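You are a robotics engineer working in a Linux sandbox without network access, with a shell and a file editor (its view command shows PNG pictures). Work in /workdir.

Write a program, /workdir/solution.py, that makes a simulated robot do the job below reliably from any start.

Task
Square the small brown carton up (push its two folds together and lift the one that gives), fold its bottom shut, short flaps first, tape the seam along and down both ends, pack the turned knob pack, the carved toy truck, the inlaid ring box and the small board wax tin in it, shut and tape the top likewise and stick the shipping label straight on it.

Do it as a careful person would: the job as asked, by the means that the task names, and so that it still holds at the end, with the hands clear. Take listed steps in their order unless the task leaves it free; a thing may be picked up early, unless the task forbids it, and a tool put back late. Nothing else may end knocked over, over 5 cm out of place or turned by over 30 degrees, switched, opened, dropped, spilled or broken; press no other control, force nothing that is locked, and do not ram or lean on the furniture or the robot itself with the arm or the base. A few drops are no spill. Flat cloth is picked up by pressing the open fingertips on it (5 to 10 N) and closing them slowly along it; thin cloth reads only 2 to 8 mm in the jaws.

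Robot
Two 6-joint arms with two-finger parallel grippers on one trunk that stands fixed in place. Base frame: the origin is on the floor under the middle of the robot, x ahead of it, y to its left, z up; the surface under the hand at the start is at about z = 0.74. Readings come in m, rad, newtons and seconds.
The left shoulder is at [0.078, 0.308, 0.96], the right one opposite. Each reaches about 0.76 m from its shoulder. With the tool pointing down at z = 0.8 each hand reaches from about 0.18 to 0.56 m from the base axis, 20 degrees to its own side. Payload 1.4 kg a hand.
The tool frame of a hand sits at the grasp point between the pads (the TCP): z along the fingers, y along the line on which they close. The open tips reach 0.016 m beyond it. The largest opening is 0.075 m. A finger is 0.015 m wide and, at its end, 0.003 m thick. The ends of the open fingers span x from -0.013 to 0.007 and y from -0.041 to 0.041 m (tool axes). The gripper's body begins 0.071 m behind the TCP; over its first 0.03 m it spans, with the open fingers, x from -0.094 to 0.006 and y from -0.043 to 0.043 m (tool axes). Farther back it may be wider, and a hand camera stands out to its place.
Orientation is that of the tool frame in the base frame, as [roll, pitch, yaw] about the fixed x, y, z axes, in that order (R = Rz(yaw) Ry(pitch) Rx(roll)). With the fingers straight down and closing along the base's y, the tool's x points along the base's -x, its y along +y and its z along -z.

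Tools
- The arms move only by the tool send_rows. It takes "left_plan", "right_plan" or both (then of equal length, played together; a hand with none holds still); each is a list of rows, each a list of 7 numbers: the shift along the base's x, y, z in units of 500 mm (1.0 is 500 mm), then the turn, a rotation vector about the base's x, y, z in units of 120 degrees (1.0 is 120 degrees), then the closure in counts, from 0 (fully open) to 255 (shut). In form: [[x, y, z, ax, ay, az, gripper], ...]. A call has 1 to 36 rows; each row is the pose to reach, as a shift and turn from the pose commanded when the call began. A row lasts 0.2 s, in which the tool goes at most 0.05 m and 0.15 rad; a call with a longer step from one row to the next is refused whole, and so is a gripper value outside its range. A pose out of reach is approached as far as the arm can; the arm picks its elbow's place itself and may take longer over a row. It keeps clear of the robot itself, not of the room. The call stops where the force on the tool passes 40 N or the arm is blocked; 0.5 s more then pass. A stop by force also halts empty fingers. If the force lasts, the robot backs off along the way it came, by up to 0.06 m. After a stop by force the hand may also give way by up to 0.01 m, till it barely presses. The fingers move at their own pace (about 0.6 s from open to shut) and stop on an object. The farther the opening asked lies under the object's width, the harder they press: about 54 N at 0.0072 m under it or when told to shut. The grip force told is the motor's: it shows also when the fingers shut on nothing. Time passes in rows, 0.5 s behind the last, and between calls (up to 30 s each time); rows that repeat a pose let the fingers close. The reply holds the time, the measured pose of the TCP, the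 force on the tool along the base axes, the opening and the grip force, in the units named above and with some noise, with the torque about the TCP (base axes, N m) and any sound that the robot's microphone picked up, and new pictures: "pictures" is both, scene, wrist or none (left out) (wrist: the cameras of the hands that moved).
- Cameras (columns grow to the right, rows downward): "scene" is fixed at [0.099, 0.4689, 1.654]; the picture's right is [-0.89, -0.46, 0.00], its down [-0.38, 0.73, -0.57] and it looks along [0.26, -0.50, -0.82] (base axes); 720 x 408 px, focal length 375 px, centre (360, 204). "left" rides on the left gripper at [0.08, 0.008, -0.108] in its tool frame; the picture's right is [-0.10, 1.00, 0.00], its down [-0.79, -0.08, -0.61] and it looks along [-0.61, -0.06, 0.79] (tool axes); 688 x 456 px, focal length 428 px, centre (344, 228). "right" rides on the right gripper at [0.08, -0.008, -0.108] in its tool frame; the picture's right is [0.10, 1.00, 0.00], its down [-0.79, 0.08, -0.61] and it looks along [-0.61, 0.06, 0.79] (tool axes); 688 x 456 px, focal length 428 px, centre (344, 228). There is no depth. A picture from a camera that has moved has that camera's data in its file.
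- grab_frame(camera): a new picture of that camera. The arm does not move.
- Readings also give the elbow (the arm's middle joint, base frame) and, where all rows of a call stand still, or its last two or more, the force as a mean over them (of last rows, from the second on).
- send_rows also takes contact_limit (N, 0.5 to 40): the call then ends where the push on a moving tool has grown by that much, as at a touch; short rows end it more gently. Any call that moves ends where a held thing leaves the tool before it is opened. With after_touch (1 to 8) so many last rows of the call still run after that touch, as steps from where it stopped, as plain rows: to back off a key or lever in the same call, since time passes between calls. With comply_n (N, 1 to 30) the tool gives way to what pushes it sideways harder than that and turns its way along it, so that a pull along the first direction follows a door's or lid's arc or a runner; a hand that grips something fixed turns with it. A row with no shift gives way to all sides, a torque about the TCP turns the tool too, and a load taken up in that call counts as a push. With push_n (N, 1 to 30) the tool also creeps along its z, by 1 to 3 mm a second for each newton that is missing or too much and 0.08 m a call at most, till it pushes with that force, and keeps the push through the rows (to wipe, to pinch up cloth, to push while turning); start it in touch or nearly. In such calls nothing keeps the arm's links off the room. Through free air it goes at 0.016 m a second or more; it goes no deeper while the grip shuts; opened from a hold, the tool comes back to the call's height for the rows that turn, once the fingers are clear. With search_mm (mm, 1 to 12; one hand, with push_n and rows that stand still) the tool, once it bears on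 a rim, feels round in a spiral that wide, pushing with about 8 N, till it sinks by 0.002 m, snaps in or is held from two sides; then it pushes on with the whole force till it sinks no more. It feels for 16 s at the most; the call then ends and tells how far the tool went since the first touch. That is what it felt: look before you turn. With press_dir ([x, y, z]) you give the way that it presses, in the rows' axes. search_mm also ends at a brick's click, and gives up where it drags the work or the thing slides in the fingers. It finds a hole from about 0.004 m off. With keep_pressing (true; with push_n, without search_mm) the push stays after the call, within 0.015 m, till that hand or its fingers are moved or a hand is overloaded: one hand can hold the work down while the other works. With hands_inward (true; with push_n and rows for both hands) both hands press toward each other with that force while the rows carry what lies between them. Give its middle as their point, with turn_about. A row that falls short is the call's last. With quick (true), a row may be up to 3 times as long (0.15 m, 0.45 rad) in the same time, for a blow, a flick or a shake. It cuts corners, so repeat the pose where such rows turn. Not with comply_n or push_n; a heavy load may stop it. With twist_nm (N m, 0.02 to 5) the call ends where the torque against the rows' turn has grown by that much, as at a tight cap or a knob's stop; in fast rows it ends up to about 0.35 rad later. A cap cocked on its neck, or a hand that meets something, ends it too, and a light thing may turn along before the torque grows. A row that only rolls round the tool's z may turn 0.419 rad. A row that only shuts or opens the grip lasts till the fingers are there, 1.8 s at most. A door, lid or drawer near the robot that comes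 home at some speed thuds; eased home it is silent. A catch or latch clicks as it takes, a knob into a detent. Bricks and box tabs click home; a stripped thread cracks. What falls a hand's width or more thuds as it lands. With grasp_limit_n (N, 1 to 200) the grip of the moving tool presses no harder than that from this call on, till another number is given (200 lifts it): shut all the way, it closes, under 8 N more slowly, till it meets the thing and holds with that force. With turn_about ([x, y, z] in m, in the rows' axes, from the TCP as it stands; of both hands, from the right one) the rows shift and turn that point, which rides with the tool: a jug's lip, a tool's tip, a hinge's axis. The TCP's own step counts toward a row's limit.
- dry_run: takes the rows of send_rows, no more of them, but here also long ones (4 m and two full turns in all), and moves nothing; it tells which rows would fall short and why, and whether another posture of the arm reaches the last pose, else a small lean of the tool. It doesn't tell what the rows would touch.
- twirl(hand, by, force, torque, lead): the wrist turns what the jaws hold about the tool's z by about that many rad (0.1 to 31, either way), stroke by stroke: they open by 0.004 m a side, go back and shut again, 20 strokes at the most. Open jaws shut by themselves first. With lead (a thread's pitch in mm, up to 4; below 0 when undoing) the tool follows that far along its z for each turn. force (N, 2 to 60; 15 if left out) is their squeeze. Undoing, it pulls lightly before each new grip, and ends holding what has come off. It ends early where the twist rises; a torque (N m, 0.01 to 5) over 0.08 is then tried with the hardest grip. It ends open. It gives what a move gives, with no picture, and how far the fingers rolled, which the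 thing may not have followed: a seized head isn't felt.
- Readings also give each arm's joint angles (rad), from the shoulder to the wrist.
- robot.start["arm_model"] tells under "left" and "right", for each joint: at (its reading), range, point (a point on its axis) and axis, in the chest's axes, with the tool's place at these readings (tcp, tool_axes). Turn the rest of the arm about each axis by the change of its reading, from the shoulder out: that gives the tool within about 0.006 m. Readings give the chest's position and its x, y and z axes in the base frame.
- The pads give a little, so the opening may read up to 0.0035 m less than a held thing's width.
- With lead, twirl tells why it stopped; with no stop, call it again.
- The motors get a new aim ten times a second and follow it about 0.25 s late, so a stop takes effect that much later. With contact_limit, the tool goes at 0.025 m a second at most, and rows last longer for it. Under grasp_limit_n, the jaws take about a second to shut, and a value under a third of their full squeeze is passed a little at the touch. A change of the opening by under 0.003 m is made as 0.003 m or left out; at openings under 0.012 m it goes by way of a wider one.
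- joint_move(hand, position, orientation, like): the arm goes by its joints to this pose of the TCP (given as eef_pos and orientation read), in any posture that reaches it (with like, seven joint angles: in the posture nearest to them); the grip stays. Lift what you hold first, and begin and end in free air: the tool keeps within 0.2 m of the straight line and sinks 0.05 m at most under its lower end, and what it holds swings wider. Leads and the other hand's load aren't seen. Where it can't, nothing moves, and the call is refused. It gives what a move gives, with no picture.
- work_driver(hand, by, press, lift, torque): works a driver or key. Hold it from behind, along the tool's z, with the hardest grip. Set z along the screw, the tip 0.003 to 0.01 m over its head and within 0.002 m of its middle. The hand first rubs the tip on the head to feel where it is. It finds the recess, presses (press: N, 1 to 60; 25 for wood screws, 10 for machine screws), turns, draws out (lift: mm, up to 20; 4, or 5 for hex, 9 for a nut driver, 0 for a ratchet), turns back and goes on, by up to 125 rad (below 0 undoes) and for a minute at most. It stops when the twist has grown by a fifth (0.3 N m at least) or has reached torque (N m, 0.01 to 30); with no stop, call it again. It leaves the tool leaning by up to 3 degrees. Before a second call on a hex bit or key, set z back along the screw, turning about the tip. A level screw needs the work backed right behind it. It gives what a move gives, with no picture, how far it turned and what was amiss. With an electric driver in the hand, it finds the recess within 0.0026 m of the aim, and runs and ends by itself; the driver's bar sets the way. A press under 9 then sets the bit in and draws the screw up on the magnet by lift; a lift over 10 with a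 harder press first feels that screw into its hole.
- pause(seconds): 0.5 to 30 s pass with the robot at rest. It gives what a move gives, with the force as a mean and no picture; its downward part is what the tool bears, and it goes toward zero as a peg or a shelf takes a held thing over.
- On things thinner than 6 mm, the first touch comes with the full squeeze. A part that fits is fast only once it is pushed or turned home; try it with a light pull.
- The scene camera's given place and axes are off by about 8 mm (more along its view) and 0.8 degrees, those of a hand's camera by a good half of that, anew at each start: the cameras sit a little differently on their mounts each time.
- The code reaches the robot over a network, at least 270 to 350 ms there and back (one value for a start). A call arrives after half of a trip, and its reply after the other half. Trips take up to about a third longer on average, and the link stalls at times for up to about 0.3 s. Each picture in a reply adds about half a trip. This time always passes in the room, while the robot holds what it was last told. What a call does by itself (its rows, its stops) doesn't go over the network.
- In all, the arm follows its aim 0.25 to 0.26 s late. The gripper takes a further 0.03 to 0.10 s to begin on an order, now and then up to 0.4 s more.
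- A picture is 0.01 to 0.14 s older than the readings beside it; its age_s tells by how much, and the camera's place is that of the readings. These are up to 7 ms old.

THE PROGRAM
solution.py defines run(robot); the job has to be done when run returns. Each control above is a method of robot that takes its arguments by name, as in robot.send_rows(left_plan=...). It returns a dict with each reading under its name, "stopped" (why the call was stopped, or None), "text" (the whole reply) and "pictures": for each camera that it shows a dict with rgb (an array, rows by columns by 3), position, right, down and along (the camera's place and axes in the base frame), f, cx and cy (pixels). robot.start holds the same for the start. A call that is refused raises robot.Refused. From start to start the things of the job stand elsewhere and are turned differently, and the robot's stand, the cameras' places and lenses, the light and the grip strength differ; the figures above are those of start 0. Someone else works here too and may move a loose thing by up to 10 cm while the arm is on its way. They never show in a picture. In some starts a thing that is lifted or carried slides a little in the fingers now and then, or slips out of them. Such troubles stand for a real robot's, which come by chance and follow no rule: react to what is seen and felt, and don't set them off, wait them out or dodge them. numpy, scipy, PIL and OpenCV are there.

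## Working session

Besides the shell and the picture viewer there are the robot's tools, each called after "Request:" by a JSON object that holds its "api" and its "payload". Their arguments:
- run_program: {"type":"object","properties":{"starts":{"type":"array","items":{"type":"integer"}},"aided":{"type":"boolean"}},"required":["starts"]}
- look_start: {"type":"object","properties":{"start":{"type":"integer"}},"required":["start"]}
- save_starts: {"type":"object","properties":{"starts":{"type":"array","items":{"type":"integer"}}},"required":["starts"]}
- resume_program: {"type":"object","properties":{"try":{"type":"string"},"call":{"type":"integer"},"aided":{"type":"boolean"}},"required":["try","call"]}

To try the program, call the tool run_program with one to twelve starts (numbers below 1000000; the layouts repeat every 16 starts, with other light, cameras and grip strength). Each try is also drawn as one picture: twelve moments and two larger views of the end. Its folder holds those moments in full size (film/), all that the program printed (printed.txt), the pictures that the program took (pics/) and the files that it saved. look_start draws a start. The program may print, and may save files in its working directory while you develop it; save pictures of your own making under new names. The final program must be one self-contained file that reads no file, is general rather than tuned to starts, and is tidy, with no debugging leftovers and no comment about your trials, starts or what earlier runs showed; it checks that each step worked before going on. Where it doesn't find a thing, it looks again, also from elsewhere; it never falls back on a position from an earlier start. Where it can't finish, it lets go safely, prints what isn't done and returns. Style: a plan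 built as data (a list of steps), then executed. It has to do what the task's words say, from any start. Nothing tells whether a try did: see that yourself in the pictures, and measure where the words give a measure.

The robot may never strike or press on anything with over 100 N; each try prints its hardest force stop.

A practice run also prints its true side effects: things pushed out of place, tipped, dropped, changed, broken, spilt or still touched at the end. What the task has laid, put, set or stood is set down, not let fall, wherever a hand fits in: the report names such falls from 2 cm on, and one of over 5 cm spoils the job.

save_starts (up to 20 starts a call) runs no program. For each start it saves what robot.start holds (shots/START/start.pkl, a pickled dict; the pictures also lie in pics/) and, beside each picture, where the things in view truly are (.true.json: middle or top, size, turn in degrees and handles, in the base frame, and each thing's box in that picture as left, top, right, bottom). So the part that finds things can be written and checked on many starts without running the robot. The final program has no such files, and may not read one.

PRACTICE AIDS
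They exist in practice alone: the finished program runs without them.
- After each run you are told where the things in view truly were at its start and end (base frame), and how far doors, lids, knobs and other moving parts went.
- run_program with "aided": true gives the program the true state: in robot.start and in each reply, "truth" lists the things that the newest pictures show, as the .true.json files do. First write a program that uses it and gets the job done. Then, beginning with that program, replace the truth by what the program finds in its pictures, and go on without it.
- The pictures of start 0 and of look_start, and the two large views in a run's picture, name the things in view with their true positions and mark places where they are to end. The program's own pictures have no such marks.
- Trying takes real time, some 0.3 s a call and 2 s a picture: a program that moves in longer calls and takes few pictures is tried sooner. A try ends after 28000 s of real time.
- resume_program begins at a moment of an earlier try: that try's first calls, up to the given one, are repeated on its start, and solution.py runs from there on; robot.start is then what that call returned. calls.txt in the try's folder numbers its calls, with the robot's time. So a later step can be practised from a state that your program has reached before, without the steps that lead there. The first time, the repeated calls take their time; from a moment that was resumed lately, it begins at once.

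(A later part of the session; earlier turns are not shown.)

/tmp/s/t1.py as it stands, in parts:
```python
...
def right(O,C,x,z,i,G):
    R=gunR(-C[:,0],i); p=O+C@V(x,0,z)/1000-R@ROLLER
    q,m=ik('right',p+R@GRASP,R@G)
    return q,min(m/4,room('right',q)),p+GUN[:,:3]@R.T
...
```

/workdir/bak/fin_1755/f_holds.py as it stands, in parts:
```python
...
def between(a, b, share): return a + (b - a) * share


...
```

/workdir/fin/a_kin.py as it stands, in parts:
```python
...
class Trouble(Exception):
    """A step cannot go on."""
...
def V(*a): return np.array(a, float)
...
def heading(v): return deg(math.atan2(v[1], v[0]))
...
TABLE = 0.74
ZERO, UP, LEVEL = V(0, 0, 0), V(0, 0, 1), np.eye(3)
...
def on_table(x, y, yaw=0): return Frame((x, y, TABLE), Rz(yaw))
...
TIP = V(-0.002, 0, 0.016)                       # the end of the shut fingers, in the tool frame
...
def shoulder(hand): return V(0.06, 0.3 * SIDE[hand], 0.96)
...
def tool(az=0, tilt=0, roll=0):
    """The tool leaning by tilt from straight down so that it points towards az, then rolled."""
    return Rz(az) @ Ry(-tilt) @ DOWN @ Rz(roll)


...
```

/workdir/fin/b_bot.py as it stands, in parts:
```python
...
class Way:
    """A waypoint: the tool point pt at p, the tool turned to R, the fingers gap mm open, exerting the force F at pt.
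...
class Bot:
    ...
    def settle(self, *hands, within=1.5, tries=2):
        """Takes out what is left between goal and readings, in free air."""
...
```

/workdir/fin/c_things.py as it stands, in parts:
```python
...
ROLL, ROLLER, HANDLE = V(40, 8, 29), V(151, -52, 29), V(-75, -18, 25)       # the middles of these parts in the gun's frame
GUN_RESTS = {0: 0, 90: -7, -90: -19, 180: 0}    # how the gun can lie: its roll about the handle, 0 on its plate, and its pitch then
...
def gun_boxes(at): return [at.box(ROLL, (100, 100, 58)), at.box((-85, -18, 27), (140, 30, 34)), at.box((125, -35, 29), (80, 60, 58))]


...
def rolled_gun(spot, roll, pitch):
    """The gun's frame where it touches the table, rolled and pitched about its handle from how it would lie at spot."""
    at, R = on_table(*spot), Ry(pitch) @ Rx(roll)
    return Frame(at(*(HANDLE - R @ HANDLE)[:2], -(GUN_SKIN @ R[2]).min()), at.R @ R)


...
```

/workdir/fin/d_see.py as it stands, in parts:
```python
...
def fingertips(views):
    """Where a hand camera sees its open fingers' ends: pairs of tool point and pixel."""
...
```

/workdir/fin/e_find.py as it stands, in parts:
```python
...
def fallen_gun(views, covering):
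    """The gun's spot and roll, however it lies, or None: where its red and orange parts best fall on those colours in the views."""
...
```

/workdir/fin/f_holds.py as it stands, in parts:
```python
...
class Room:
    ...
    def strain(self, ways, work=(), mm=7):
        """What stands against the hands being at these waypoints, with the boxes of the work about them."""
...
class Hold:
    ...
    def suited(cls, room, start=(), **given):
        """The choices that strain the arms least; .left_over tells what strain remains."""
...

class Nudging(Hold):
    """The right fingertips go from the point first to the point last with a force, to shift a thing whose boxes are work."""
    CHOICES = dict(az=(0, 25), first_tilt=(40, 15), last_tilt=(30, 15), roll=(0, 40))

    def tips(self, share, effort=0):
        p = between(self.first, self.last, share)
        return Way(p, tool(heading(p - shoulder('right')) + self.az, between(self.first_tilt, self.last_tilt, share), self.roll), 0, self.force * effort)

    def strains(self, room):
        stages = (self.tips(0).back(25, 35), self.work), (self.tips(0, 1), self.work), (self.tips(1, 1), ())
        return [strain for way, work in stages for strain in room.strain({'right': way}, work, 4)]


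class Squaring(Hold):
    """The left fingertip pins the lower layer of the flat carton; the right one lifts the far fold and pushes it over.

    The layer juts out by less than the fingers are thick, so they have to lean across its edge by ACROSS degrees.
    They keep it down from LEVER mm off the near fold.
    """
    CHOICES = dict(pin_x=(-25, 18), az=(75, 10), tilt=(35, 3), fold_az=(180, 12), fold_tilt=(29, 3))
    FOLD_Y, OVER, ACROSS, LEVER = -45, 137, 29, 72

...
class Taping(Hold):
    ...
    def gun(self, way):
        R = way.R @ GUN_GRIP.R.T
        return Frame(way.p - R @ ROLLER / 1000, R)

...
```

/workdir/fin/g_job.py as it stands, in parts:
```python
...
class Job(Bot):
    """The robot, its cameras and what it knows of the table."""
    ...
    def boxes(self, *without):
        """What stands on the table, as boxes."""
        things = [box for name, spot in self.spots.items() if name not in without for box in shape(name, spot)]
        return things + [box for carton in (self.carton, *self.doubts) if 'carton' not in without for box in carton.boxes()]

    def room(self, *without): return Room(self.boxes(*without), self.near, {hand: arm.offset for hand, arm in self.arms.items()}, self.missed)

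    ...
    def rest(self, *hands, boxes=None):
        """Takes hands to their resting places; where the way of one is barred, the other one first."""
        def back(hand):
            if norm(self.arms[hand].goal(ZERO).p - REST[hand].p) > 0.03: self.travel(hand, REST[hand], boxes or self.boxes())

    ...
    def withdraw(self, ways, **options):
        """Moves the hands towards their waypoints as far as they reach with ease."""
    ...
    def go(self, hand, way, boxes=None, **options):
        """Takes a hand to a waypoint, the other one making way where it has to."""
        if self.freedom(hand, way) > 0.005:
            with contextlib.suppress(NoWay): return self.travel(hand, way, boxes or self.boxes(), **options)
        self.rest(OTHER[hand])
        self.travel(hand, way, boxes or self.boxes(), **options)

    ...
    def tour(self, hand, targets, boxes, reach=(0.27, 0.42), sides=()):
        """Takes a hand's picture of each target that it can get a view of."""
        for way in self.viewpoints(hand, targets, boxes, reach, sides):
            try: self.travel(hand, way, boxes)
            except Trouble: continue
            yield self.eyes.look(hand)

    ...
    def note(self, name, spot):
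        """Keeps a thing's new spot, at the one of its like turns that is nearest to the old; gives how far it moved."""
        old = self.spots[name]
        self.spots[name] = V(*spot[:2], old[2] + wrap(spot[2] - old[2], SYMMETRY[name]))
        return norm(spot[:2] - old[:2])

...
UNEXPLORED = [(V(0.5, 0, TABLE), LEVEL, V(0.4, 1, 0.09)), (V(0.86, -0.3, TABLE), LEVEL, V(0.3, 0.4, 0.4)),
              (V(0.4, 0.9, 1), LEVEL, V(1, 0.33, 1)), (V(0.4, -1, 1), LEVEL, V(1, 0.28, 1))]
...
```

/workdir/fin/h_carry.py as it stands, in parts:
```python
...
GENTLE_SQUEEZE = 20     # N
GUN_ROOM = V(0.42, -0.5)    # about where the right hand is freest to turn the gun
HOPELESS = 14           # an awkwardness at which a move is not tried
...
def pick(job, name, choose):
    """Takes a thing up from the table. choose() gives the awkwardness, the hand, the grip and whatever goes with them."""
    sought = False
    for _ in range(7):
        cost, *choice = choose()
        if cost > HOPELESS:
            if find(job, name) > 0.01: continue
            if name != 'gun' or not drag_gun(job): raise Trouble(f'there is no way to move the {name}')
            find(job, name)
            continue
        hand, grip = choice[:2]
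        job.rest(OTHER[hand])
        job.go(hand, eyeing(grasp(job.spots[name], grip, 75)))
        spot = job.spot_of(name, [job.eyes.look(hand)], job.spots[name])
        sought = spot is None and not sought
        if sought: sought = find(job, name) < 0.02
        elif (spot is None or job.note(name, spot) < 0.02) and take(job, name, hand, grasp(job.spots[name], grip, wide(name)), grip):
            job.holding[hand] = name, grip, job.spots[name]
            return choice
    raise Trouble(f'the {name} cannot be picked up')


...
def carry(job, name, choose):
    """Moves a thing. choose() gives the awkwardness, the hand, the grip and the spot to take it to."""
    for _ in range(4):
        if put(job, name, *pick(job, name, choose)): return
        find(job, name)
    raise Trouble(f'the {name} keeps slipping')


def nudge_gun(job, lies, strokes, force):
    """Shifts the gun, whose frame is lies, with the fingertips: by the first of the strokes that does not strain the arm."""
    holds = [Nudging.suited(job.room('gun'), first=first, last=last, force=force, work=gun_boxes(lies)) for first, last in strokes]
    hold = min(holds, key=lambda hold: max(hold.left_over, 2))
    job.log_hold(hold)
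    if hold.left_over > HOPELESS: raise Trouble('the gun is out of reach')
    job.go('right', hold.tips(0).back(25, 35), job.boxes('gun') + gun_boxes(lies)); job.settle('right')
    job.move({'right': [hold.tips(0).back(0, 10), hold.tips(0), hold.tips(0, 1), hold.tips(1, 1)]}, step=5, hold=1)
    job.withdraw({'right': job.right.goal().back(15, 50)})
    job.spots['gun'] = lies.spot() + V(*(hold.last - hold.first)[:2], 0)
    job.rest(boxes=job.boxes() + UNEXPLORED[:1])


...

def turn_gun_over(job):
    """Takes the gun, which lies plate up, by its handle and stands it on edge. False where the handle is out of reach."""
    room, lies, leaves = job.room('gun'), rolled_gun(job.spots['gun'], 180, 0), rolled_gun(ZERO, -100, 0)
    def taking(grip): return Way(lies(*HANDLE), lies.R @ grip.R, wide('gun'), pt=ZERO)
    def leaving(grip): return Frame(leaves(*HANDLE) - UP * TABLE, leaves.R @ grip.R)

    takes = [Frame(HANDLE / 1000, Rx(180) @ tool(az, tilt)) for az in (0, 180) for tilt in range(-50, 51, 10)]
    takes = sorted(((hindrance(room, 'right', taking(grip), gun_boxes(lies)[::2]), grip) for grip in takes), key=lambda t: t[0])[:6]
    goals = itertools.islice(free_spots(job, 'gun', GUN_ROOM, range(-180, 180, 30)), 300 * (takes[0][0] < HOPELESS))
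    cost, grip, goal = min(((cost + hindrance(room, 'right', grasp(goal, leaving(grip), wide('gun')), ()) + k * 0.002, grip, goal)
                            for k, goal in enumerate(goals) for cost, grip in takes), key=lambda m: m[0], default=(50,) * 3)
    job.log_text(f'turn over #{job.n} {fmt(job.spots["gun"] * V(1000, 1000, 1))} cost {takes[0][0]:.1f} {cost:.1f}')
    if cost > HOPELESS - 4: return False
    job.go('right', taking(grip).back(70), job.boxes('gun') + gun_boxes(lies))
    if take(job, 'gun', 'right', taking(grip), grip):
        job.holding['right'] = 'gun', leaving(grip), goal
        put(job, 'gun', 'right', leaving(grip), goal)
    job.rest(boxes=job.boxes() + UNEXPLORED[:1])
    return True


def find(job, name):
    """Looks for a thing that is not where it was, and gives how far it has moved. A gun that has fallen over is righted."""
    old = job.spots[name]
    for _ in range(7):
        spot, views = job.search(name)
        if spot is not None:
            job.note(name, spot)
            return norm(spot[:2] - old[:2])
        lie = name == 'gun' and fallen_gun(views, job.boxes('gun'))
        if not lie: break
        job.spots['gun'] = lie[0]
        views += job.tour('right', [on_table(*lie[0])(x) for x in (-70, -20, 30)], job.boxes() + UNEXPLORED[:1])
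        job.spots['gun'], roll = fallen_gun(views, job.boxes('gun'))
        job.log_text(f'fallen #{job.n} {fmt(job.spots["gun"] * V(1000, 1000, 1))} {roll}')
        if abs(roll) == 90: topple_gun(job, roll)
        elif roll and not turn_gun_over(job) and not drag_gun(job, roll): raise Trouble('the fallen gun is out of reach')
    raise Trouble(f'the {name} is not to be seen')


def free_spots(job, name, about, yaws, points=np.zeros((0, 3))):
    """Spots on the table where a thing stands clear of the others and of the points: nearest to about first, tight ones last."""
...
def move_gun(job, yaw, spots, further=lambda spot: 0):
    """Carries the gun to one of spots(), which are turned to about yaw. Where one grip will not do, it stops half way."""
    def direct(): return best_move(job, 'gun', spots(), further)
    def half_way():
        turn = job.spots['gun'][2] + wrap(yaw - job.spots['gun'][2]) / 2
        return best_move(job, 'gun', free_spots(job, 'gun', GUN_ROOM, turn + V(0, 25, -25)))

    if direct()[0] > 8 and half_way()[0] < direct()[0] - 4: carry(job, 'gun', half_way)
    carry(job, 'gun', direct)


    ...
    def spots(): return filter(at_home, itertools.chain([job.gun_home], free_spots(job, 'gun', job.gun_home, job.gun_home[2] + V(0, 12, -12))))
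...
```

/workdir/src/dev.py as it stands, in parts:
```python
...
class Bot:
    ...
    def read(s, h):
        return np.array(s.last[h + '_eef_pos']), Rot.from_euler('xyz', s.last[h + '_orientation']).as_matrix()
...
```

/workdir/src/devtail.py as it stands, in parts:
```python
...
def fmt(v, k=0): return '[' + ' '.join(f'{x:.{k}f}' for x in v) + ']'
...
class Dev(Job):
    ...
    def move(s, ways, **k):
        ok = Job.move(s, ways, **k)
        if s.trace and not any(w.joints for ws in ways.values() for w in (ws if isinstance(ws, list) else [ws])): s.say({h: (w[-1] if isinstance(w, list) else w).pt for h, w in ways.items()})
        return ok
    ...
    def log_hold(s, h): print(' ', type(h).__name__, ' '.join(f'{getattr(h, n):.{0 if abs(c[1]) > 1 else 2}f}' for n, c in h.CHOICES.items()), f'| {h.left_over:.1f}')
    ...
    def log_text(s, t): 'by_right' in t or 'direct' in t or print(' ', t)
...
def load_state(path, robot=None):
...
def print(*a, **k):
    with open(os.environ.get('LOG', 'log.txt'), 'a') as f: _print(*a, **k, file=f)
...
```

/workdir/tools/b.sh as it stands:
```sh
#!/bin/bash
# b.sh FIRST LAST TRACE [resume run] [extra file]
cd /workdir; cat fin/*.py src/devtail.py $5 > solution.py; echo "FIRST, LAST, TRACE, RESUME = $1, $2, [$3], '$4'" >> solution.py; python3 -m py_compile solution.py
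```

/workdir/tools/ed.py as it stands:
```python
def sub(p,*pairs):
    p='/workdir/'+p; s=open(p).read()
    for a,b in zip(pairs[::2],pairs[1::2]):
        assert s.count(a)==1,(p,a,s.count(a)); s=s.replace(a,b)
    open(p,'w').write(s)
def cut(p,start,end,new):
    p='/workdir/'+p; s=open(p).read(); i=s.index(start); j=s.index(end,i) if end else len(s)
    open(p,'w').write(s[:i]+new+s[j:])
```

```bash
cd /workdir; cat > /tmp/e3.py <<'E'
exec(open('/workdir/tools/ed.py').read())
cut('fin/f_holds.py','class Nudging(Hold):','class Squaring(Hold):','''class Nudging(Hold):
    """The right fingertips come to the point first, gap mm open and clear of the boxes work, and go on shut to the point last."""
    CHOICES = dict(az=(0, 25), first_tilt=(40, 15), last_tilt=(30, 15), roll=(0, 40))

    def tips(self, share, gap):
        p = between(self.first, self.last, share)
        R = tool(heading(p - shoulder('right')) + self.az, between(self.first_tilt, self.last_tilt, share), self.roll)
        return Way(p, R, gap, pt=TIP / 2)

    def strains(self, room):
        stages = (self.tips(0, self.gap).back(40, 30), self.work), (self.tips(0, self.gap), self.work), (self.tips(1, 0), ())
        return [strain for way, work in stages for strain in room.strain({'right': way}, work, 4)]


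''')
cut('fin/h_carry.py','def nudge_gun(job','def turn_gun_over(','''def nudge_gun(job, lies, **stroke):
    """Shifts the gun, whose frame is lies, along the table with the fingertips."""
    hold = Nudging.suited(job.room('gun'), **stroke)
    job.log_hold(hold)
    if hold.left_over > HOPELESS: raise Trouble('the gun is out of reach')
    job.go('right', hold.tips(0, hold.gap).back(40, 30), job.boxes('gun') + gun_boxes(lies)); job.settle('right')
    job.move({'right': [hold.tips(0, hold.gap).back(30), hold.tips(0, hold.gap)]}, step=8, hold=1)
    job.move({'right': hold.tips(0, 0)}, hold=5, grasp_limit_n=GENTLE_SQUEEZE)
    job.move({'right': hold.tips(1, 0)}, step=5, hold=1)
    job.move({'right': Way(gap=hold.gap)}, hold=3)
    job.withdraw({'right': job.right.goal().back(30, 50)}, step=10)
    job.spots['gun'] = lies.spot() + V(*(hold.last - hold.first)[:2], 0)
    job.rest(boxes=job.boxes() + UNEXPLORED[:1])


def drag_gun(job, roll=0):
    """Takes the gun, which lies flat, by its nose and slides it to where there is room. False where it is there already."""
    spot = job.spots['gun']
    lies, goal = rolled_gun(spot, roll, 0), next(free_spots(job, 'gun', GUN_ROOM, spot[2:]), spot)
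    nose, shift = V(*lies(*ROLLER)[:2], TABLE + 0.04), V(*(goal - spot)[:2], 0)
    if norm(shift) > 0.04: nudge_gun(job, lies, first=nose, last=nose + shift, gap=66, roll=0, work=gun_boxes(lies)[:2])
    return norm(shift) > 0.04


def topple_gun(job, roll):
    """Pushes the gun, which stands on edge, over onto its plate."""
    lies = rolled_gun(job.spots['gun'], roll, GUN_RESTS[roll])
    first, last = (lies(*ROLL[:2], z) + UP * 0.04 for z in (82, -30))
    nudge_gun(job, lies, first=first, last=last, gap=0, work=gun_boxes(lies))


''')
sub('fin/h_carry.py','''            if name != 'gun' or not drag_gun(job): raise Trouble(f'there is no way to move the {name}')
            find(job, name)
            continue
''','''            raise Trouble(f'there is no way to move the {name}')
''','''        if spot is not None:
            job.note(name, spot)
            return norm(spot[:2] - old[:2])
        lie = name == 'gun' and fallen_gun(views, job.boxes('gun'))
        if not lie: break
        job.spots['gun'] = lie[0]
        views += job.tour('right', [on_table(*lie[0])(x) for x in (-70, -20, 30)], job.boxes() + UNEXPLORED[:1])
        job.spots['gun'], roll = fallen_gun(views, job.boxes('gun'))
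        job.log_text(f'fallen #{job.n} {fmt(job.spots["gun"] * V(1000, 1000, 1))} {roll}')
        if abs(roll) == 90: topple_gun(job, roll)
        elif roll and not turn_gun_over(job) and not drag_gun(job, roll): raise Trouble('the fallen gun is out of reach')
''','''        spot, roll = see_fallen_gun(job, views) if spot is None and name == 'gun' else (spot, 0)
        if spot is None: break
        job.note(name, spot)
        if not roll: return norm(spot[:2] - old[:2])
        if abs(roll) == 90: topple_gun(job, roll)
        elif not turn_gun_over(job) and not drag_gun(job, roll): raise Trouble('the fallen gun is out of reach')
''','''def find(job, name):''','''def see_fallen_gun(job, views):
    """Looks closely at what the views show of the gun. Gives its spot, or None, and its roll."""
    lie = fallen_gun(views, job.boxes('gun'))
    if not lie: return None, 0
    job.spots['gun'] = lie[0]
    views += job.tour('right', [on_table(*lie[0])(x) for x in (-70, 30, 110)], job.boxes() + UNEXPLORED[:1])
    lie = fallen_gun(views, job.boxes('gun'))
    job.log_text(f'fallen #{job.n} {fmt(lie[0] * V(1000, 1000, 1))} {lie[1]}')
    return lie


def find(job, name):''','''    if direct()[0] > 8 and half_way()[0] < direct()[0] - 4: carry(job, 'gun', half_way)
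    carry(job, 'gun', direct)
''','''    for _ in range(4):
        cost = direct()[0]
        if cost > 8 and half_way()[0] < min(cost - 4, HOPELESS): carry(job, 'gun', half_way)
        elif cost > HOPELESS and (find(job, 'gun') > 0.01 or drag_gun(job)): find(job, 'gun')
        else: break
    carry(job, 'gun', direct)
''')
E
python3 /tmp/e3.py; cat > /tmp/r2.py <<'E'
exec(open('/workdir/tools/L.py').read())
def nudge_gun(job, lies, **k):
        h=Nudging.suited(job.room('gun'), **k)
        s=np.array(h.strains(job.room('gun')));print('   ',h.first.round(3),h.last.round(3),h.choices.round(0),round(h.left_over,1),[(k//8,k%8,round(v,1)) for k,v in enumerate(s) if v>1])
for r,roll in (('104_start0',-90),('104_start14',-90),('104_start15',-90),('104_start9',-90),('104_start2',180),('104_start8',180),('104_start7',0),('104_start10',0),('105_start9',0)):
    job=load_state(f'/workdir/runs/{r}/fail.pkl'); print(r, job.spots['gun'].round(3), roll)
    if abs(roll)==90: topple_gun(job,roll)
    else: drag_gun(job,roll)
E
python3 /tmp/r2.py; grep -B3 -A12 "fallen #173" runs/105_start10/log.txt | cut -c1-120
```

```text
104_start0 [  0.454  -0.616 158.   ] -90
    [ 0.4   -0.637  0.834] [ 0.442 -0.533  0.834] [-3. 38. 31. 21.] 0.5 []
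104_start14 [  0.504  -0.67  124.   ] -90
    [ 0.448 -0.657  0.834] [ 0.541 -0.595  0.834] [ 8. 42. 30.  4.] 0.0 []
104_start15 [  0.609  -0.591 136.   ] -90
    [ 0.551 -0.59   0.834] [ 0.629 -0.509  0.834] [ 8. 42. 38.  4.] 0.0 []
104_start9 [ 0.402 -0.733 80.   ] -90
    [ 0.371 -0.684  0.834] [ 0.482 -0.704  0.834] [-0. 40. 32.  0.] 0.0 []
104_start2 [  0.492  -0.688 190.   ] 180
    [ 0.347 -0.73   0.78 ] [ 0.267 -0.662  0.78 ] [ 0. 40. 30.  0.] 0.0 []
104_start8 [  0.7    -0.651 164.   ] 180
    [ 0.551 -0.625  0.78 ] [ 0.263 -0.474  0.78 ] [33. 40. 29.  0.] 0.0 []
104_start7 [  0.699  -0.644 158.62 ] 0
    [ 0.578 -0.541  0.78 ] [ 0.299 -0.433  0.78 ] [-11.  40.  27.   0.] 0.0 []
104_start10 [  0.704  -0.594 131.189] 0
    [ 0.643 -0.446  0.78 ] [ 0.365 -0.356  0.78 ] [ 0. 40. 30.  0.] 0.0 []
105_start9 [  0.701  -0.699 113.374] 0
    [ 0.688 -0.54   0.78 ] [ 0.377 -0.425  0.78 ] [-0. 53. 30.  0.] 0.0 []
#148 r[33 -286 86] F[-0 0 -0] g22 
#149 r[33 -286 86] F[-0 0 -0] g55 
#150 r[15 -259 118] F[0 -0 0] g55 
  fallen #173 [352 -549 146] -90
  Nudging -1 30 32 33 | 0.1
#175 r[-163 -369 141] F[-0 0 0] 
#176 r[-163 -369 141] F[-0 0 0] 
#177 r[-104 -307 83] F[0 0 1] 
#178 r[-107 -302 148] F[-1 0 1] 
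  fallen #199 [477 -492 186] -90
  Nudging 11 23 30 10 | 0.2
#201 r[-23 -359 142] F[-0 0 1] 
#202 r[-22 -358 145] F[-0 0 1] 
#203 r[-19 -269 83] F[-1 -0 1] 
#204 r[-27 -269 146] F[-1 -0 1] 
  gun #210 40.0 
```

```bash
cd /workdir; cat > /tmp/e4.py <<'E'
exec(open('/workdir/tools/ed.py').read())
sub('fin/h_carry.py','''    """Pushes the gun, which stands on edge, over onto its plate."""''','''    """Pushes the gun, which stands on edge, over onto its plate. The fingertips rise with the roll, so that it tips rather than slides."""''',
'''    first, last = (lies(*ROLL[:2], z) + UP * 0.04 for z in (82, -30))
    nudge_gun(job, lies, first=first, last=last, gap=0, work=gun_boxes(lies))
''','''    nudge_gun(job, lies, first=lies(*ROLL[:2], 84) + UP * 0.022, last=lies(*ROLL[:2], -22) + UP * 0.08, gap=0, work=gun_boxes(lies))
''')
E
python3 /tmp/e4.py; sed -i 's/^def work(job, step, \*args): .*/def work(job, step, *args): return job.n < 215 and succeeds(job, step, *args)/' src/drop.py; cat >> src/drop.py <<'E'
_search = Job.search
def _limited(job, name):
    if job.n > 300: raise Trouble('test over')
    return _search(job, name)
Job.search = _limited
E
bash tools/b.sh 0 4 "1,2,3,4" "" src/drop.py
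```

```text
(no output)
```

Request:
{"api": "run_program", "payload": {"starts": [8,9,10,15,6,3], "aided": true}}

```text
start 8: the program ran to its end; ended at 567 s after 265 calls; force stops 0; side effects: none; picture: runs/106_start8/film.png
truly, at the start (base frame, m): turned knob pack middle [0.491, 0.068, 0.758], turned -153.0 degrees; small brown carton inside top [0.437, -0.109, 0.818], turned -98.0 degrees; carved toy truck middle [0.386, 0.133, 0.759], turned -110.0 degrees; inlaid ring box middle [0.56, 0.164, 0.759], turned 139.0 degrees; small board wax tin middle [0.309, -0.029, 0.755], turned -174.0 degrees; shipping label middle [0.639, 0.031, 0.815], turned -102.0 degrees; small brown carton back bottom flap middle [0.373, -0.251, 0.751], turned to 0.0 degrees (shut 90.0, open 0.0); small brown carton front bottom flap middle [0.394, -0.103, 0.742], turned to 0.0 degrees (shut 90.0, open 0.0); small brown carton left bottom flap middle [0.402, -0.069, 0.748], turned to 0.0 degrees (shut 90.0, open 0.0); small brown carton back wall middle [0.461, -0.264, 0.751], turned to 178.0 degrees (shut 90.0, open 0.0); small brown carton left wall middle [0.486, -0.08, 0.748], turned to 2.0 degrees (shut 90.0, open 0.0); small brown carton back top flap middle [0.549, -0.276, 0.751], turned to 0.0 degrees (shut 90.0, open 0.0); small brown carton front top flap middle [0.569, -0.128, 0.742], turned to 0.0 degrees (shut 90.0, open 0.0); small brown carton left top flap middle [0.57, -0.092, 0.748], turned to 0.0 degrees (shut 90.0, open 0.0); label feeder middle [0.665, 0.026, 0.777], turned -102.0 degrees
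truly, at the end (base frame, m): small brown carton middle [0.482, -0.115, 0.742], turned -98.0 degrees; turned knob pack middle [0.491, 0.068, 0.758], turned -153.0 degrees; small brown carton inside top [0.437, -0.109, 0.818], turned -98.0 degrees; carved toy truck middle [0.386, 0.133, 0.759], turned -110.0 degrees; inlaid ring box middle [0.56, 0.164, 0.759], turned 139.0 degrees; small board wax tin middle [0.309, -0.029, 0.755], turned -174.0 degrees; shipping label middle [0.639, 0.031, 0.815], turned -102.0 degrees; red tape gun middle [0.531, -0.545, 0.769], turned 24.0 degrees; small brown carton right top flap middle [0.54, -0.31, 0.744], turned to -0.0 degrees (shut 90.0, open 0.0); small brown carton right wall middle [0.456, -0.299, 0.744], turned to 2.0 degrees (shut 90.0, open 0.0); small brown carton back top flap middle [0.549, -0.276, 0.751], turned to 0.0 degrees (shut 90.0, open 0.0); small brown carton back wall middle [0.461, -0.264, 0.751], turned to 178.0 degrees (shut 90.0, open 0.0); small brown carton back bottom flap middle [0.373, -0.251, 0.751], turned to 0.0 degrees (shut 90.0, open 0.0); carton leaflet middle [0.833, -0.346, 0.873], turned -87.0 degrees; small brown carton front top flap middle [0.569, -0.128, 0.742], turned to 0.0 degrees (shut 90.0, open 0.0); small brown carton left top flap middle [0.57, -0.092, 0.748], turned to 0.0 degrees (shut 90.0, open 0.0)
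truly, parts that move: small brown carton back bottom flap turns from 90 (shut) to 0 (open) degrees: 0 at the start, 0 to 0 on the way, 0 at the end; small brown carton front bottom flap turns from 90 (shut) to 0 (open) degrees: 0 at the start, 0 to 0 on the way, 0 at the end; small brown carton left bottom flap turns from 90 (shut) to 0 (open) degrees: 0 at the start, 0 to 0 on the way, 0 at the end; small brown carton back wall turns from 90 (shut) to 0 (open) degrees: 178 at the start, 178 to 178 on the way, 178 at the end; small brown carton left wall turns from 90 (shut) to 0 (open) degrees: 2 at the start, 2 to 2 on the way, 2 at the end; small brown carton back top flap turns from 90 (shut) to 0 (open) degrees: 0 at the start, 0 to 0 on the way, 0 at the end; small brown carton front top flap turns from 90 (shut) to 0 (open) degrees: 0 at the start, 0 to 0 on the way, 0 at the end; small brown carton left top flap turns from 90 (shut) to 0 (open) degrees: 0 at the start, 0 to 0 on the way, 0 at the end
done

start 9: the program crashed; ended at 511 s after 216 calls; force stops 0; side effects: none; picture: runs/106_start9/film.png
truly, at the start (base frame, m): small brown carton middle [0.464, -0.133, 0.742], turned -95.0 degrees; turned knob pack middle [0.32, 0.332, 0.758], turned -18.0 degrees; small brown carton inside top [0.419, -0.129, 0.818], turned -95.0 degrees; carved toy truck middle [0.323, 0.158, 0.759], turned -51.0 degrees; inlaid ring box middle [0.426, 0.146, 0.759], turned -104.0 degrees; small board wax tin middle [0.573, 0.263, 0.755], turned -50.0 degrees; shipping label middle [0.575, 0.106, 0.815], turned -115.0 degrees; small brown carton left bottom flap middle [0.382, -0.091, 0.748], turned to 0.0 degrees (shut 90.0, open 0.0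); small brown carton front bottom flap middle [0.375, -0.125, 0.742], turned to 0.0 degrees (shut 90.0, open 0.0); small brown carton left wall middle [0.467, -0.098, 0.748], turned to 2.0 degrees (shut 90.0, open 0.0); small brown carton back bottom flap middle [0.362, -0.274, 0.751], turned to 0.0 degrees (shut 90.0, open 0.0); small brown carton left top flap middle [0.552, -0.106, 0.748], turned to 0.0 degrees (shut 90.0, open 0.0); small brown carton back wall middle [0.45, -0.283, 0.751], turned to 178.0 degrees (shut 90.0, open 0.0); small brown carton front top flap middle [0.552, -0.141, 0.742], turned to 0.0 degrees (shut 90.0, open 0.0); label feeder middle [0.599, 0.095, 0.777], turned -115.0 degrees; small brown carton back top flap middle [0.538, -0.291, 0.751], turned to 0.0 degrees (shut 90.0, open 0.0)
truly, at the end (base frame, m): turned knob pack middle [0.32, 0.332, 0.758], turned -18.0 degrees; small brown carton inside top [0.421, -0.122, 0.818], turned -96.0 degrees; carved toy truck middle [0.323, 0.158, 0.759], turned -51.0 degrees; inlaid ring box middle [0.426, 0.146, 0.759], turned -104.0 degrees; small board wax tin middle [0.573, 0.263, 0.755], turned -50.0 degrees; shipping label middle [0.575, 0.106, 0.815], turned -115.0 degrees; small brown carton back wall middle [0.449, -0.276, 0.751], turned to 178.0 degrees (shut 90.0, open 0.0); small brown carton back top flap middle [0.537, -0.286, 0.751], turned to 0.0 degrees (shut 90.0, open 0.0); small brown carton back bottom flap middle [0.361, -0.267, 0.751], turned to 0.0 degrees (shut 90.0, open 0.0); red tape gun middle [0.47, -0.513, 0.769], turned -1.0 degrees; small brown carton front top flap middle [0.554, -0.137, 0.742], turned to 0.0 degrees (shut 90.0, open 0.0); small brown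 carton front bottom flap middle [0.377, -0.118, 0.742], turned to 0.0 degrees (shut 90.0, open 0.0); small brown carton left wall middle [0.469, -0.092, 0.748], turned to 2.0 degrees (shut 90.0, open 0.0); small brown carton left top flap middle [0.554, -0.102, 0.748], turned to 0.0 degrees (shut 90.0, open 0.0); small brown carton left bottom flap middle [0.385, -0.083, 0.748], turned to 0.0 degrees (shut 90.0, open 0.0); carton leaflet middle [0.815, -0.155, 0.873], turned -90.0 degrees
truly, parts that move: small brown carton left bottom flap turns from 90 (shut) to 0 (open) degrees: 0 at the start, 0 to 0 on the way, 0 at the end; small brown carton front bottom flap turns from 90 (shut) to 0 (open) degrees: 0 at the start, 0 to 0 on the way, 0 at the end; small brown carton left wall turns from 90 (shut) to 0 (open) degrees: 2 at the start, 2 to 2 on the way, 2 at the end; small brown carton back bottom flap turns from 90 (shut) to 0 (open) degrees: 0 at the start, 0 to 0 on the way, 0 at the end; small brown carton left top flap turns from 90 (shut) to 0 (open) degrees: 0 at the start, 0 to 0 on the way, 0 at the end; small brown carton back wall turns from 90 (shut) to 0 (open) degrees: 178 at the start, 178 to 178 on the way, 178 at the end; small brown carton front top flap turns from 90 (shut) to 0 (open) degrees: 0 at the start, 0 to 0 on the way, 0 at the end; small brown carton back top flap turns from 90 (shut) to 0 (open) degrees: 0 at the start, 0 to 0 on the way, 0 at the end
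Traceback (most recent call last):
  File "solution.py", line 2645, in run
    print(f'FAILED {k} {what} #{job.n}:', job.trouble); _print(f'FAILED {k} {what} #{job.n}:', job.trouble); save_state(job, 'fail.pkl', True); return
                                          ^^^^^^^^^^^
AttributeError: 'Dev' object has no attribute 'trouble'

start 10: the program ran to its end; ended at 719 s after 306 calls; force stops 0; side effects: none; picture: runs/106_start10/film.png
truly, at the start (base frame, m): small brown carton middle [0.448, -0.163, 0.742], turned 2.0 degrees; turned knob pack middle [0.471, 0.086, 0.758], turned -10.0 degrees; small brown carton inside top [0.45, -0.208, 0.818], turned 2.0 degrees; carved toy truck middle [0.35, 0.192, 0.759], turned -113.0 degrees; inlaid ring box middle [0.432, 0.17, 0.759], turned 179.0 degrees; small board wax tin middle [0.433, 0.332, 0.755], turned -27.0 degrees; shipping label middle [0.592, 0.081, 0.815], turned -125.0 degrees; small brown carton left wall middle [0.413, -0.165, 0.748], turned to 2.0 degrees (shut 90.0, open 0.0); small brown carton left top flap middle [0.409, -0.08, 0.748], turned to 0.0 degrees (shut 90.0, open 0.0); small brown carton left bottom flap middle [0.416, -0.249, 0.748], turned to 0.0 degrees (shut 90.0, open 0.0); small brown carton front top flap middle [0.444, -0.074, 0.742], turned to 0.0 degrees (shut 90.0, open 0.0); small brown carton front bottom flap middle [0.451, -0.252, 0.742], turned to 0.0 degrees (shut 90.0, open 0.0); label feeder middle [0.613, 0.066, 0.777], turned -125.0 degrees; red tape gun middle [0.459, -0.375, 0.769], turned 2.0 degrees; small brown carton back wall middle [0.597, -0.157, 0.751], turned to 178.0 degrees (shut 90.0, open 0.0); small brown carton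 back top flap middle [0.594, -0.068, 0.751], turned to 0.0 degrees (shut 90.0, open 0.0)
truly, at the end (base frame, m): turned knob pack middle [0.471, 0.086, 0.758], turned -10.0 degrees; carved toy truck middle [0.35, 0.192, 0.759], turned -113.0 degrees; inlaid ring box middle [0.432, 0.17, 0.759], turned 179.0 degrees; shipping label middle [0.592, 0.081, 0.815], turned -125.0 degrees; small brown carton left bottom flap middle [0.416, -0.249, 0.748], turned to 0.0 degrees (shut 90.0, open 0.0); small brown carton front bottom flap middle [0.451, -0.252, 0.742], turned to 0.0 degrees (shut 90.0, open 0.0); red tape gun middle [0.576, -0.433, 0.769], turned -150.0 degrees; small brown carton left wall middle [0.413, -0.165, 0.748], turned to 2.0 degrees (shut 90.0, open 0.0)
truly, parts that move: small brown carton left wall turns from 90 (shut) to 0 (open) degrees: 2 at the start, 2 to 2 on the way, 2 at the end; small brown carton left top flap turns from 90 (shut) to 0 (open) degrees: 0 at the start, 0 to 0 on the way, 0 at the end; small brown carton left bottom flap turns from 90 (shut) to 0 (open) degrees: 0 at the start, 0 to 0 on the way, 0 at the end; small brown carton front top flap turns from 90 (shut) to 0 (open) degrees: 0 at the start, 0 to 0 on the way, 0 at the end; small brown carton front bottom flap turns from 90 (shut) to 0 (open) degrees: 0 at the start, 0 to 0 on the way, 0 at the end; small brown carton back wall turns from 90 (shut) to 0 (open) degrees: 178 at the start, 178 to 178 on the way, 178 at the end; small brown carton back top flap turns from 90 (shut) to 0 (open) degrees: 0 at the start, 0 to 0 on the way, 0 at the end; small brown carton back bottom flap turns from 90 (shut) to 0 (open) degrees: 0 at the start, 0 to 0 on the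 way, 0 at the end
FAILED 4 back #306: test over

start 15: the program crashed; ended at 523 s after 231 calls; force stops 0; side effects: none; picture: runs/106_start15/film.png
truly, at the start (base frame, m): small brown carton middle [0.437, -0.09, 0.742], turned -100.0 degrees; turned knob pack middle [0.485, 0.249, 0.758], turned -161.0 degrees; small brown carton inside top [0.393, -0.082, 0.818], turned -100.0 degrees; carved toy truck middle [0.359, 0.179, 0.759], turned 120.0 degrees; inlaid ring box middle [0.45, 0.106, 0.759], turned -100.0 degrees; small board wax tin middle [0.312, 0.304, 0.755], turned 66.0 degrees; shipping label middle [0.597, 0.139, 0.815], turned -103.0 degrees; small brown carton front bottom flap middle [0.35, -0.075, 0.742], turned to 0.0 degrees (shut 90.0, open 0.0); small brown carton left bottom flap middle [0.359, -0.041, 0.748], turned to 0.0 degrees (shut 90.0, open 0.0); small brown carton back bottom flap middle [0.324, -0.222, 0.751], turned to 0.0 degrees (shut 90.0, open 0.0); small brown carton left wall middle [0.443, -0.055, 0.748], turned to 2.0 degrees (shut 90.0, open 0.0); small brown carton back wall middle [0.412, -0.237, 0.751], turned to 178.0 degrees (shut 90.0, open 0.0); small brown carton front top flap middle [0.525, -0.105, 0.742], turned to 0.0 degrees (shut 90.0, open 0.0); small brown carton left top flap middle [0.527, -0.07, 0.748], turned to 0.0 degrees (shut 90.0, open 0.0); small brown carton back top flap middle [0.499, -0.253, 0.751], turned to 0.0 degrees (shut 90.0, open 0.0); label feeder middle [0.622, 0.133, 0.777], turned -103.0 degrees
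truly, at the end (base frame, m): turned knob pack middle [0.485, 0.249, 0.758], turned -161.0 degrees; small brown carton inside top [0.416, -0.071, 0.822], turned -118.0 degrees; carved toy truck middle [0.359, 0.179, 0.759], turned 120.0 degrees; inlaid ring box middle [0.45, 0.106, 0.759], turned -100.0 degrees; small board wax tin middle [0.312, 0.304, 0.755], turned 66.0 degrees; shipping label middle [0.597, 0.139, 0.815], turned -103.0 degrees; small brown carton right wall middle [0.37, -0.253, 0.742], turned to 2.0 degrees (shut 90.0, open 0.0); red tape gun middle [0.537, -0.404, 0.772], turned 123.0 degrees; small brown carton right top flap middle [0.446, -0.292, 0.742], turned to -0.0 degrees (shut 90.0, open 0.0); small brown carton back wall middle [0.387, -0.222, 0.749], turned to 178.0 degrees (shut 90.0, open 0.0); small brown carton back bottom flap middle [0.308, -0.181, 0.749], turned to 0.1 degrees (shut 90.0, open 0.0); small brown carton back top flap middle [0.465, -0.263, 0.749], turned to 0.4 degrees (shut 90.0, open 0.0)
truly, parts that move: small brown carton front bottom flap turns from 90 (shut) to 0 (open) degrees: 0 at the start, 0 to 0.6 on the way, 0.6 at the end; small brown carton left bottom flap turns from 90 (shut) to 0 (open) degrees: 0 at the start, -0.6 to 0 on the way, -0.6 at the end; small brown carton back bottom flap turns from 90 (shut) to 0 (open) degrees: 0 at the start, 0 to 0.1 on the way, 0.1 at the end; small brown carton left wall turns from 90 (shut) to 0 (open) degrees: 2 at the start, 2 to 2 on the way, 2 at the end; small brown carton back wall turns from 90 (shut) to 0 (open) degrees: 178 at the start, 178 to 178 on the way, 178 at the end; small brown carton front top flap turns from 90 (shut) to 0 (open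) degrees: 0 at the start, 0 to 0.1 on the way, 0.1 at the end; small brown carton left top flap turns from 90 (shut) to 0 (open) degrees: 0 at the start, 0 to 0 on the way, 0 at the end; small brown carton back top flap turns from 90 (shut) to 0 (open) degrees: 0 at the start, 0 to 0.4 on the way, 0.4 at the end
Traceback (most recent call last):
  File "solution.py", line 2645, in run
    print(f'FAILED {k} {what} #{job.n}:', job.trouble); _print(f'FAILED {k} {what} #{job.n}:', job.trouble); save_state(job, 'fail.pkl', True); return
                                          ^^^^^^^^^^^
AttributeError: 'Dev' object has no attribute 'trouble'

start 6: the program crashed; ended at 534 s after 232 calls; force stops 0; side effects: none; picture: runs/106_start6/film.png
truly, at the start (base frame, m): small brown carton middle [0.414, -0.129, 0.742], turned -28.0 degrees; turned knob pack middle [0.58, 0.222, 0.758], turned -155.0 degrees; small brown carton inside top [0.393, -0.168, 0.818], turned -28.0 degrees; carved toy truck middle [0.362, 0.194, 0.759], turned -80.0 degrees; inlaid ring box middle [0.465, 0.209, 0.759], turned 36.0 degrees; small board wax tin middle [0.345, 0.081, 0.755], turned -18.0 degrees; shipping label middle [0.529, 0.071, 0.815], turned -108.0 degrees; small brown carton left bottom flap middle [0.343, -0.188, 0.748], turned to 0.0 degrees (shut 90.0, open 0.0); small brown carton left wall middle [0.383, -0.113, 0.748], turned to 2.0 degrees (shut 90.0, open 0.0); small brown carton front bottom flap middle [0.373, -0.208, 0.742], turned to 0.0 degrees (shut 90.0, open 0.0); small brown carton left top flap middle [0.422, -0.037, 0.748], turned to 0.0 degrees (shut 90.0, open 0.0); small brown carton front top flap middle [0.455,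 -0.05, 0.742], turned to 0.0 degrees (shut 90.0, open 0.0); small brown carton back bottom flap middle [0.506, -0.277, 0.751], turned to 0.0 degrees (shut 90.0, open 0.0); small brown carton back wall middle [0.547, -0.198, 0.751], turned to 178.0 degrees (shut 90.0, open 0.0); small brown carton back top flap middle [0.588, -0.119, 0.751], turned to 0.0 degrees (shut 90.0, open 0.0); label feeder middle [0.554, 0.063, 0.777], turned -108.0 degrees
truly, at the end (base frame, m): turned knob pack middle [0.58, 0.222, 0.758], turned -155.0 degrees; small brown carton inside top [0.393, -0.168, 0.818], turned -28.0 degrees; carved toy truck middle [0.362, 0.194, 0.759], turned -80.0 degrees; inlaid ring box middle [0.465, 0.209, 0.759], turned 36.0 degrees; small board wax tin middle [0.345, 0.081, 0.755], turned -18.0 degrees; shipping label middle [0.529, 0.071, 0.815], turned -108.0 degrees; small brown carton front bottom flap middle [0.373, -0.208, 0.742], turned to 0.0 degrees (shut 90.0, open 0.0); small brown carton left bottom flap middle [0.343, -0.188, 0.748], turned to 0.0 degrees (shut 90.0, open 0.0); red tape gun middle [0.4, -0.708, 0.767], turned -163.0 degrees; small brown carton back bottom flap middle [0.506, -0.277, 0.751], turned to 0.0 degrees (shut 90.0, open 0.0); small brown carton right bottom flap middle [0.539, -0.29, 0.744], turned to -0.0 degrees (shut 90.0, open 0.0); small brown carton left wall middle [0.383, -0.113, 0.748], turned to 2.0 degrees (shut 90.0, open 0.0); small brown carton back wall middle [0.547, -0.198, 0.751], turned to 178.0 degrees (shut 90.0, open 0.0)
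truly, parts that move: small brown carton left bottom flap turns from 90 (shut) to 0 (open) degrees: 0 at the start, 0 to 0 on the way, 0 at the end; small brown carton left wall turns from 90 (shut) to 0 (open) degrees: 2 at the start, 2 to 2 on the way, 2 at the end; small brown carton front bottom flap turns from 90 (shut) to 0 (open) degrees: 0 at the start, 0 to 0 on the way, 0 at the end; small brown carton left top flap turns from 90 (shut) to 0 (open) degrees: 0 at the start, 0 to 0 on the way, 0 at the end; small brown carton front top flap turns from 90 (shut) to 0 (open) degrees: 0 at the start, 0 to 0 on the way, 0 at the end; small brown carton back bottom flap turns from 90 (shut) to 0 (open) degrees: 0 at the start, 0 to 0 on the way, 0 at the end; small brown carton back wall turns from 90 (shut) to 0 (open) degrees: 178 at the start, 178 to 178 on the way, 178 at the end; small brown carton back top flap turns from 90 (shut) to 0 (open) degrees: 0 at the start, 0 to 0 on the way, 0 at the end
Traceback (most recent call last):
  File "solution.py", line 2645, in run
    print(f'FAILED {k} {what} #{job.n}:', job.trouble); _print(f'FAILED {k} {what} #{job.n}:', job.trouble); save_state(job, 'fail.pkl', True); return
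                                          ^^^^^^^^^^^
AttributeError: 'Dev' object has no attribute 'trouble'

start 3: the program crashed; ended at 615 s after 256 calls; force stops 0; side effects: none; picture: runs/106_start3/film.png
truly, at the start (base frame, m): turned knob pack middle [0.52, 0.119, 0.758], turned -159.0 degrees; small brown carton inside top [0.262, -0.26, 0.818], turned -66.0 degrees; carved toy truck middle [0.278, -0.017, 0.759], turned 30.0 degrees; inlaid ring box middle [0.394, 0.002, 0.759], turned -19.0 degrees; small board wax tin middle [0.284, 0.165, 0.755], turned -17.0 degrees; shipping label middle [0.488, -0.011, 0.815], turned -88.0 degrees; small brown carton left wall middle [0.288, -0.209, 0.748], turned to 2.0 degrees (shut 90.0, open 0.0); small brown carton left top flap middle [0.365, -0.174, 0.748], turned to 0.0 degrees (shut 90.0, open 0.0); small brown carton front top flap middle [0.383, -0.205, 0.742], turned to 0.0 degrees (shut 90.0, open 0.0); small brown carton left bottom flap middle [0.21, -0.244, 0.748], turned to 0.0 degrees (shut 90.0, open 0.0); small brown carton front bottom flap middle [0.221, -0.278, 0.742], turned to 0.0 degrees (shut 90.0, open 0.0); small brown carton back wall middle [0.364, -0.378, 0.751], turned to 178.0 degrees (shut 90.0, open 0.0); small brown carton back top flap middle [0.445, -0.341, 0.751], turned to 0.0 degrees (shut 90.0, open 0.0); small brown carton back bottom flap middle [0.283, -0.414, 0.751], turned to 0.0 degrees (shut 90.0, open 0.0); label feeder middle [0.514, -0.01, 0.777], turned -88.0 degrees; carton leaflet middle [0.665, -0.323, 0.873], turned -87.0 degrees
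truly, at the end (base frame, m): turned knob pack middle [0.52, 0.119, 0.758], turned -159.0 degrees; small brown carton inside top [0.262, -0.258, 0.819], turned -66.0 degrees; carved toy truck middle [0.278, -0.017, 0.759], turned 30.0 degrees; inlaid ring box middle [0.394, 0.002, 0.759], turned -19.0 degrees; small board wax tin middle [0.284, 0.165, 0.755], turned -17.0 degrees; shipping label middle [0.488, -0.011, 0.815], turned -88.0 degrees; red tape gun middle [0.356, -0.568, 0.769], turned -17.0 degrees; small brown carton right bottom flap middle [0.3, -0.444, 0.744], turned to 0.2 degrees (shut 90.0, open 0.0); small brown carton back bottom flap middle [0.282, -0.413, 0.751], turned to 0.2 degrees (shut 90.0, open 0.0); small brown carton right wall middle [0.378, -0.41, 0.744], turned to 2.0 degrees (shut 90.0, open 0.0); small brown carton back wall middle [0.364, -0.377, 0.751], turned to 178.0 degrees (shut 90.0, open 0.0); small brown carton back top flap middle [0.445, -0.341, 0.751], turned to 0.1 degrees (shut 90.0, open 0.0); small brown carton front bottom flap middle [0.222, -0.276, 0.742], turned to -0.0 degrees (shut 90.0, open 0.0); small brown carton left bottom flap middle [0.211, -0.242, 0.748], turned to 0.1 degrees (shut 90.0, open 0.0)
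truly, parts that move: small brown carton left wall turns from 90 (shut) to 0 (open) degrees: 2 at the start, 2 to 2 on the way, 2 at the end; small brown carton left top flap turns from 90 (shut) to 0 (open) degrees: 0 at the start, 0 to 0 on the way, 0 at the end; small brown carton front top flap turns from 90 (shut) to 0 (open) degrees: 0 at the start, 0 to 0 on the way, -0 at the end; small brown carton left bottom flap turns from 90 (shut) to 0 (open) degrees: 0 at the start, 0 to 0.1 on the way, 0.1 at the end; small brown carton front bottom flap turns from 90 (shut) to 0 (open) degrees: 0 at the start, 0 to 0 on the way, -0 at the end; small brown carton back wall turns from 90 (shut) to 0 (open) degrees: 178 at the start, 178 to 178 on the way, 178 at the end; small brown carton back top flap turns from 90 (shut) to 0 (open) degrees: 0 at the start, 0 to 0.1 on the way, 0.1 at the end; small brown carton back bottom flap turns from 90 (shut) to 0 (open) degrees: 0 at the start, 0 to 0.2 on the way, 0.2 at the end
Traceback (most recent call last):
  File "solution.py", line 2645, in run
    print(f'FAILED {k} {what} #{job.n}:', job.trouble); _print(f'FAILED {k} {what} #{job.n}:', job.trouble); save_state(job, 'fail.pkl', True); return
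                                          ^^^^^^^^^^^
AttributeError: 'Dev' object has no attribute 'trouble'
```

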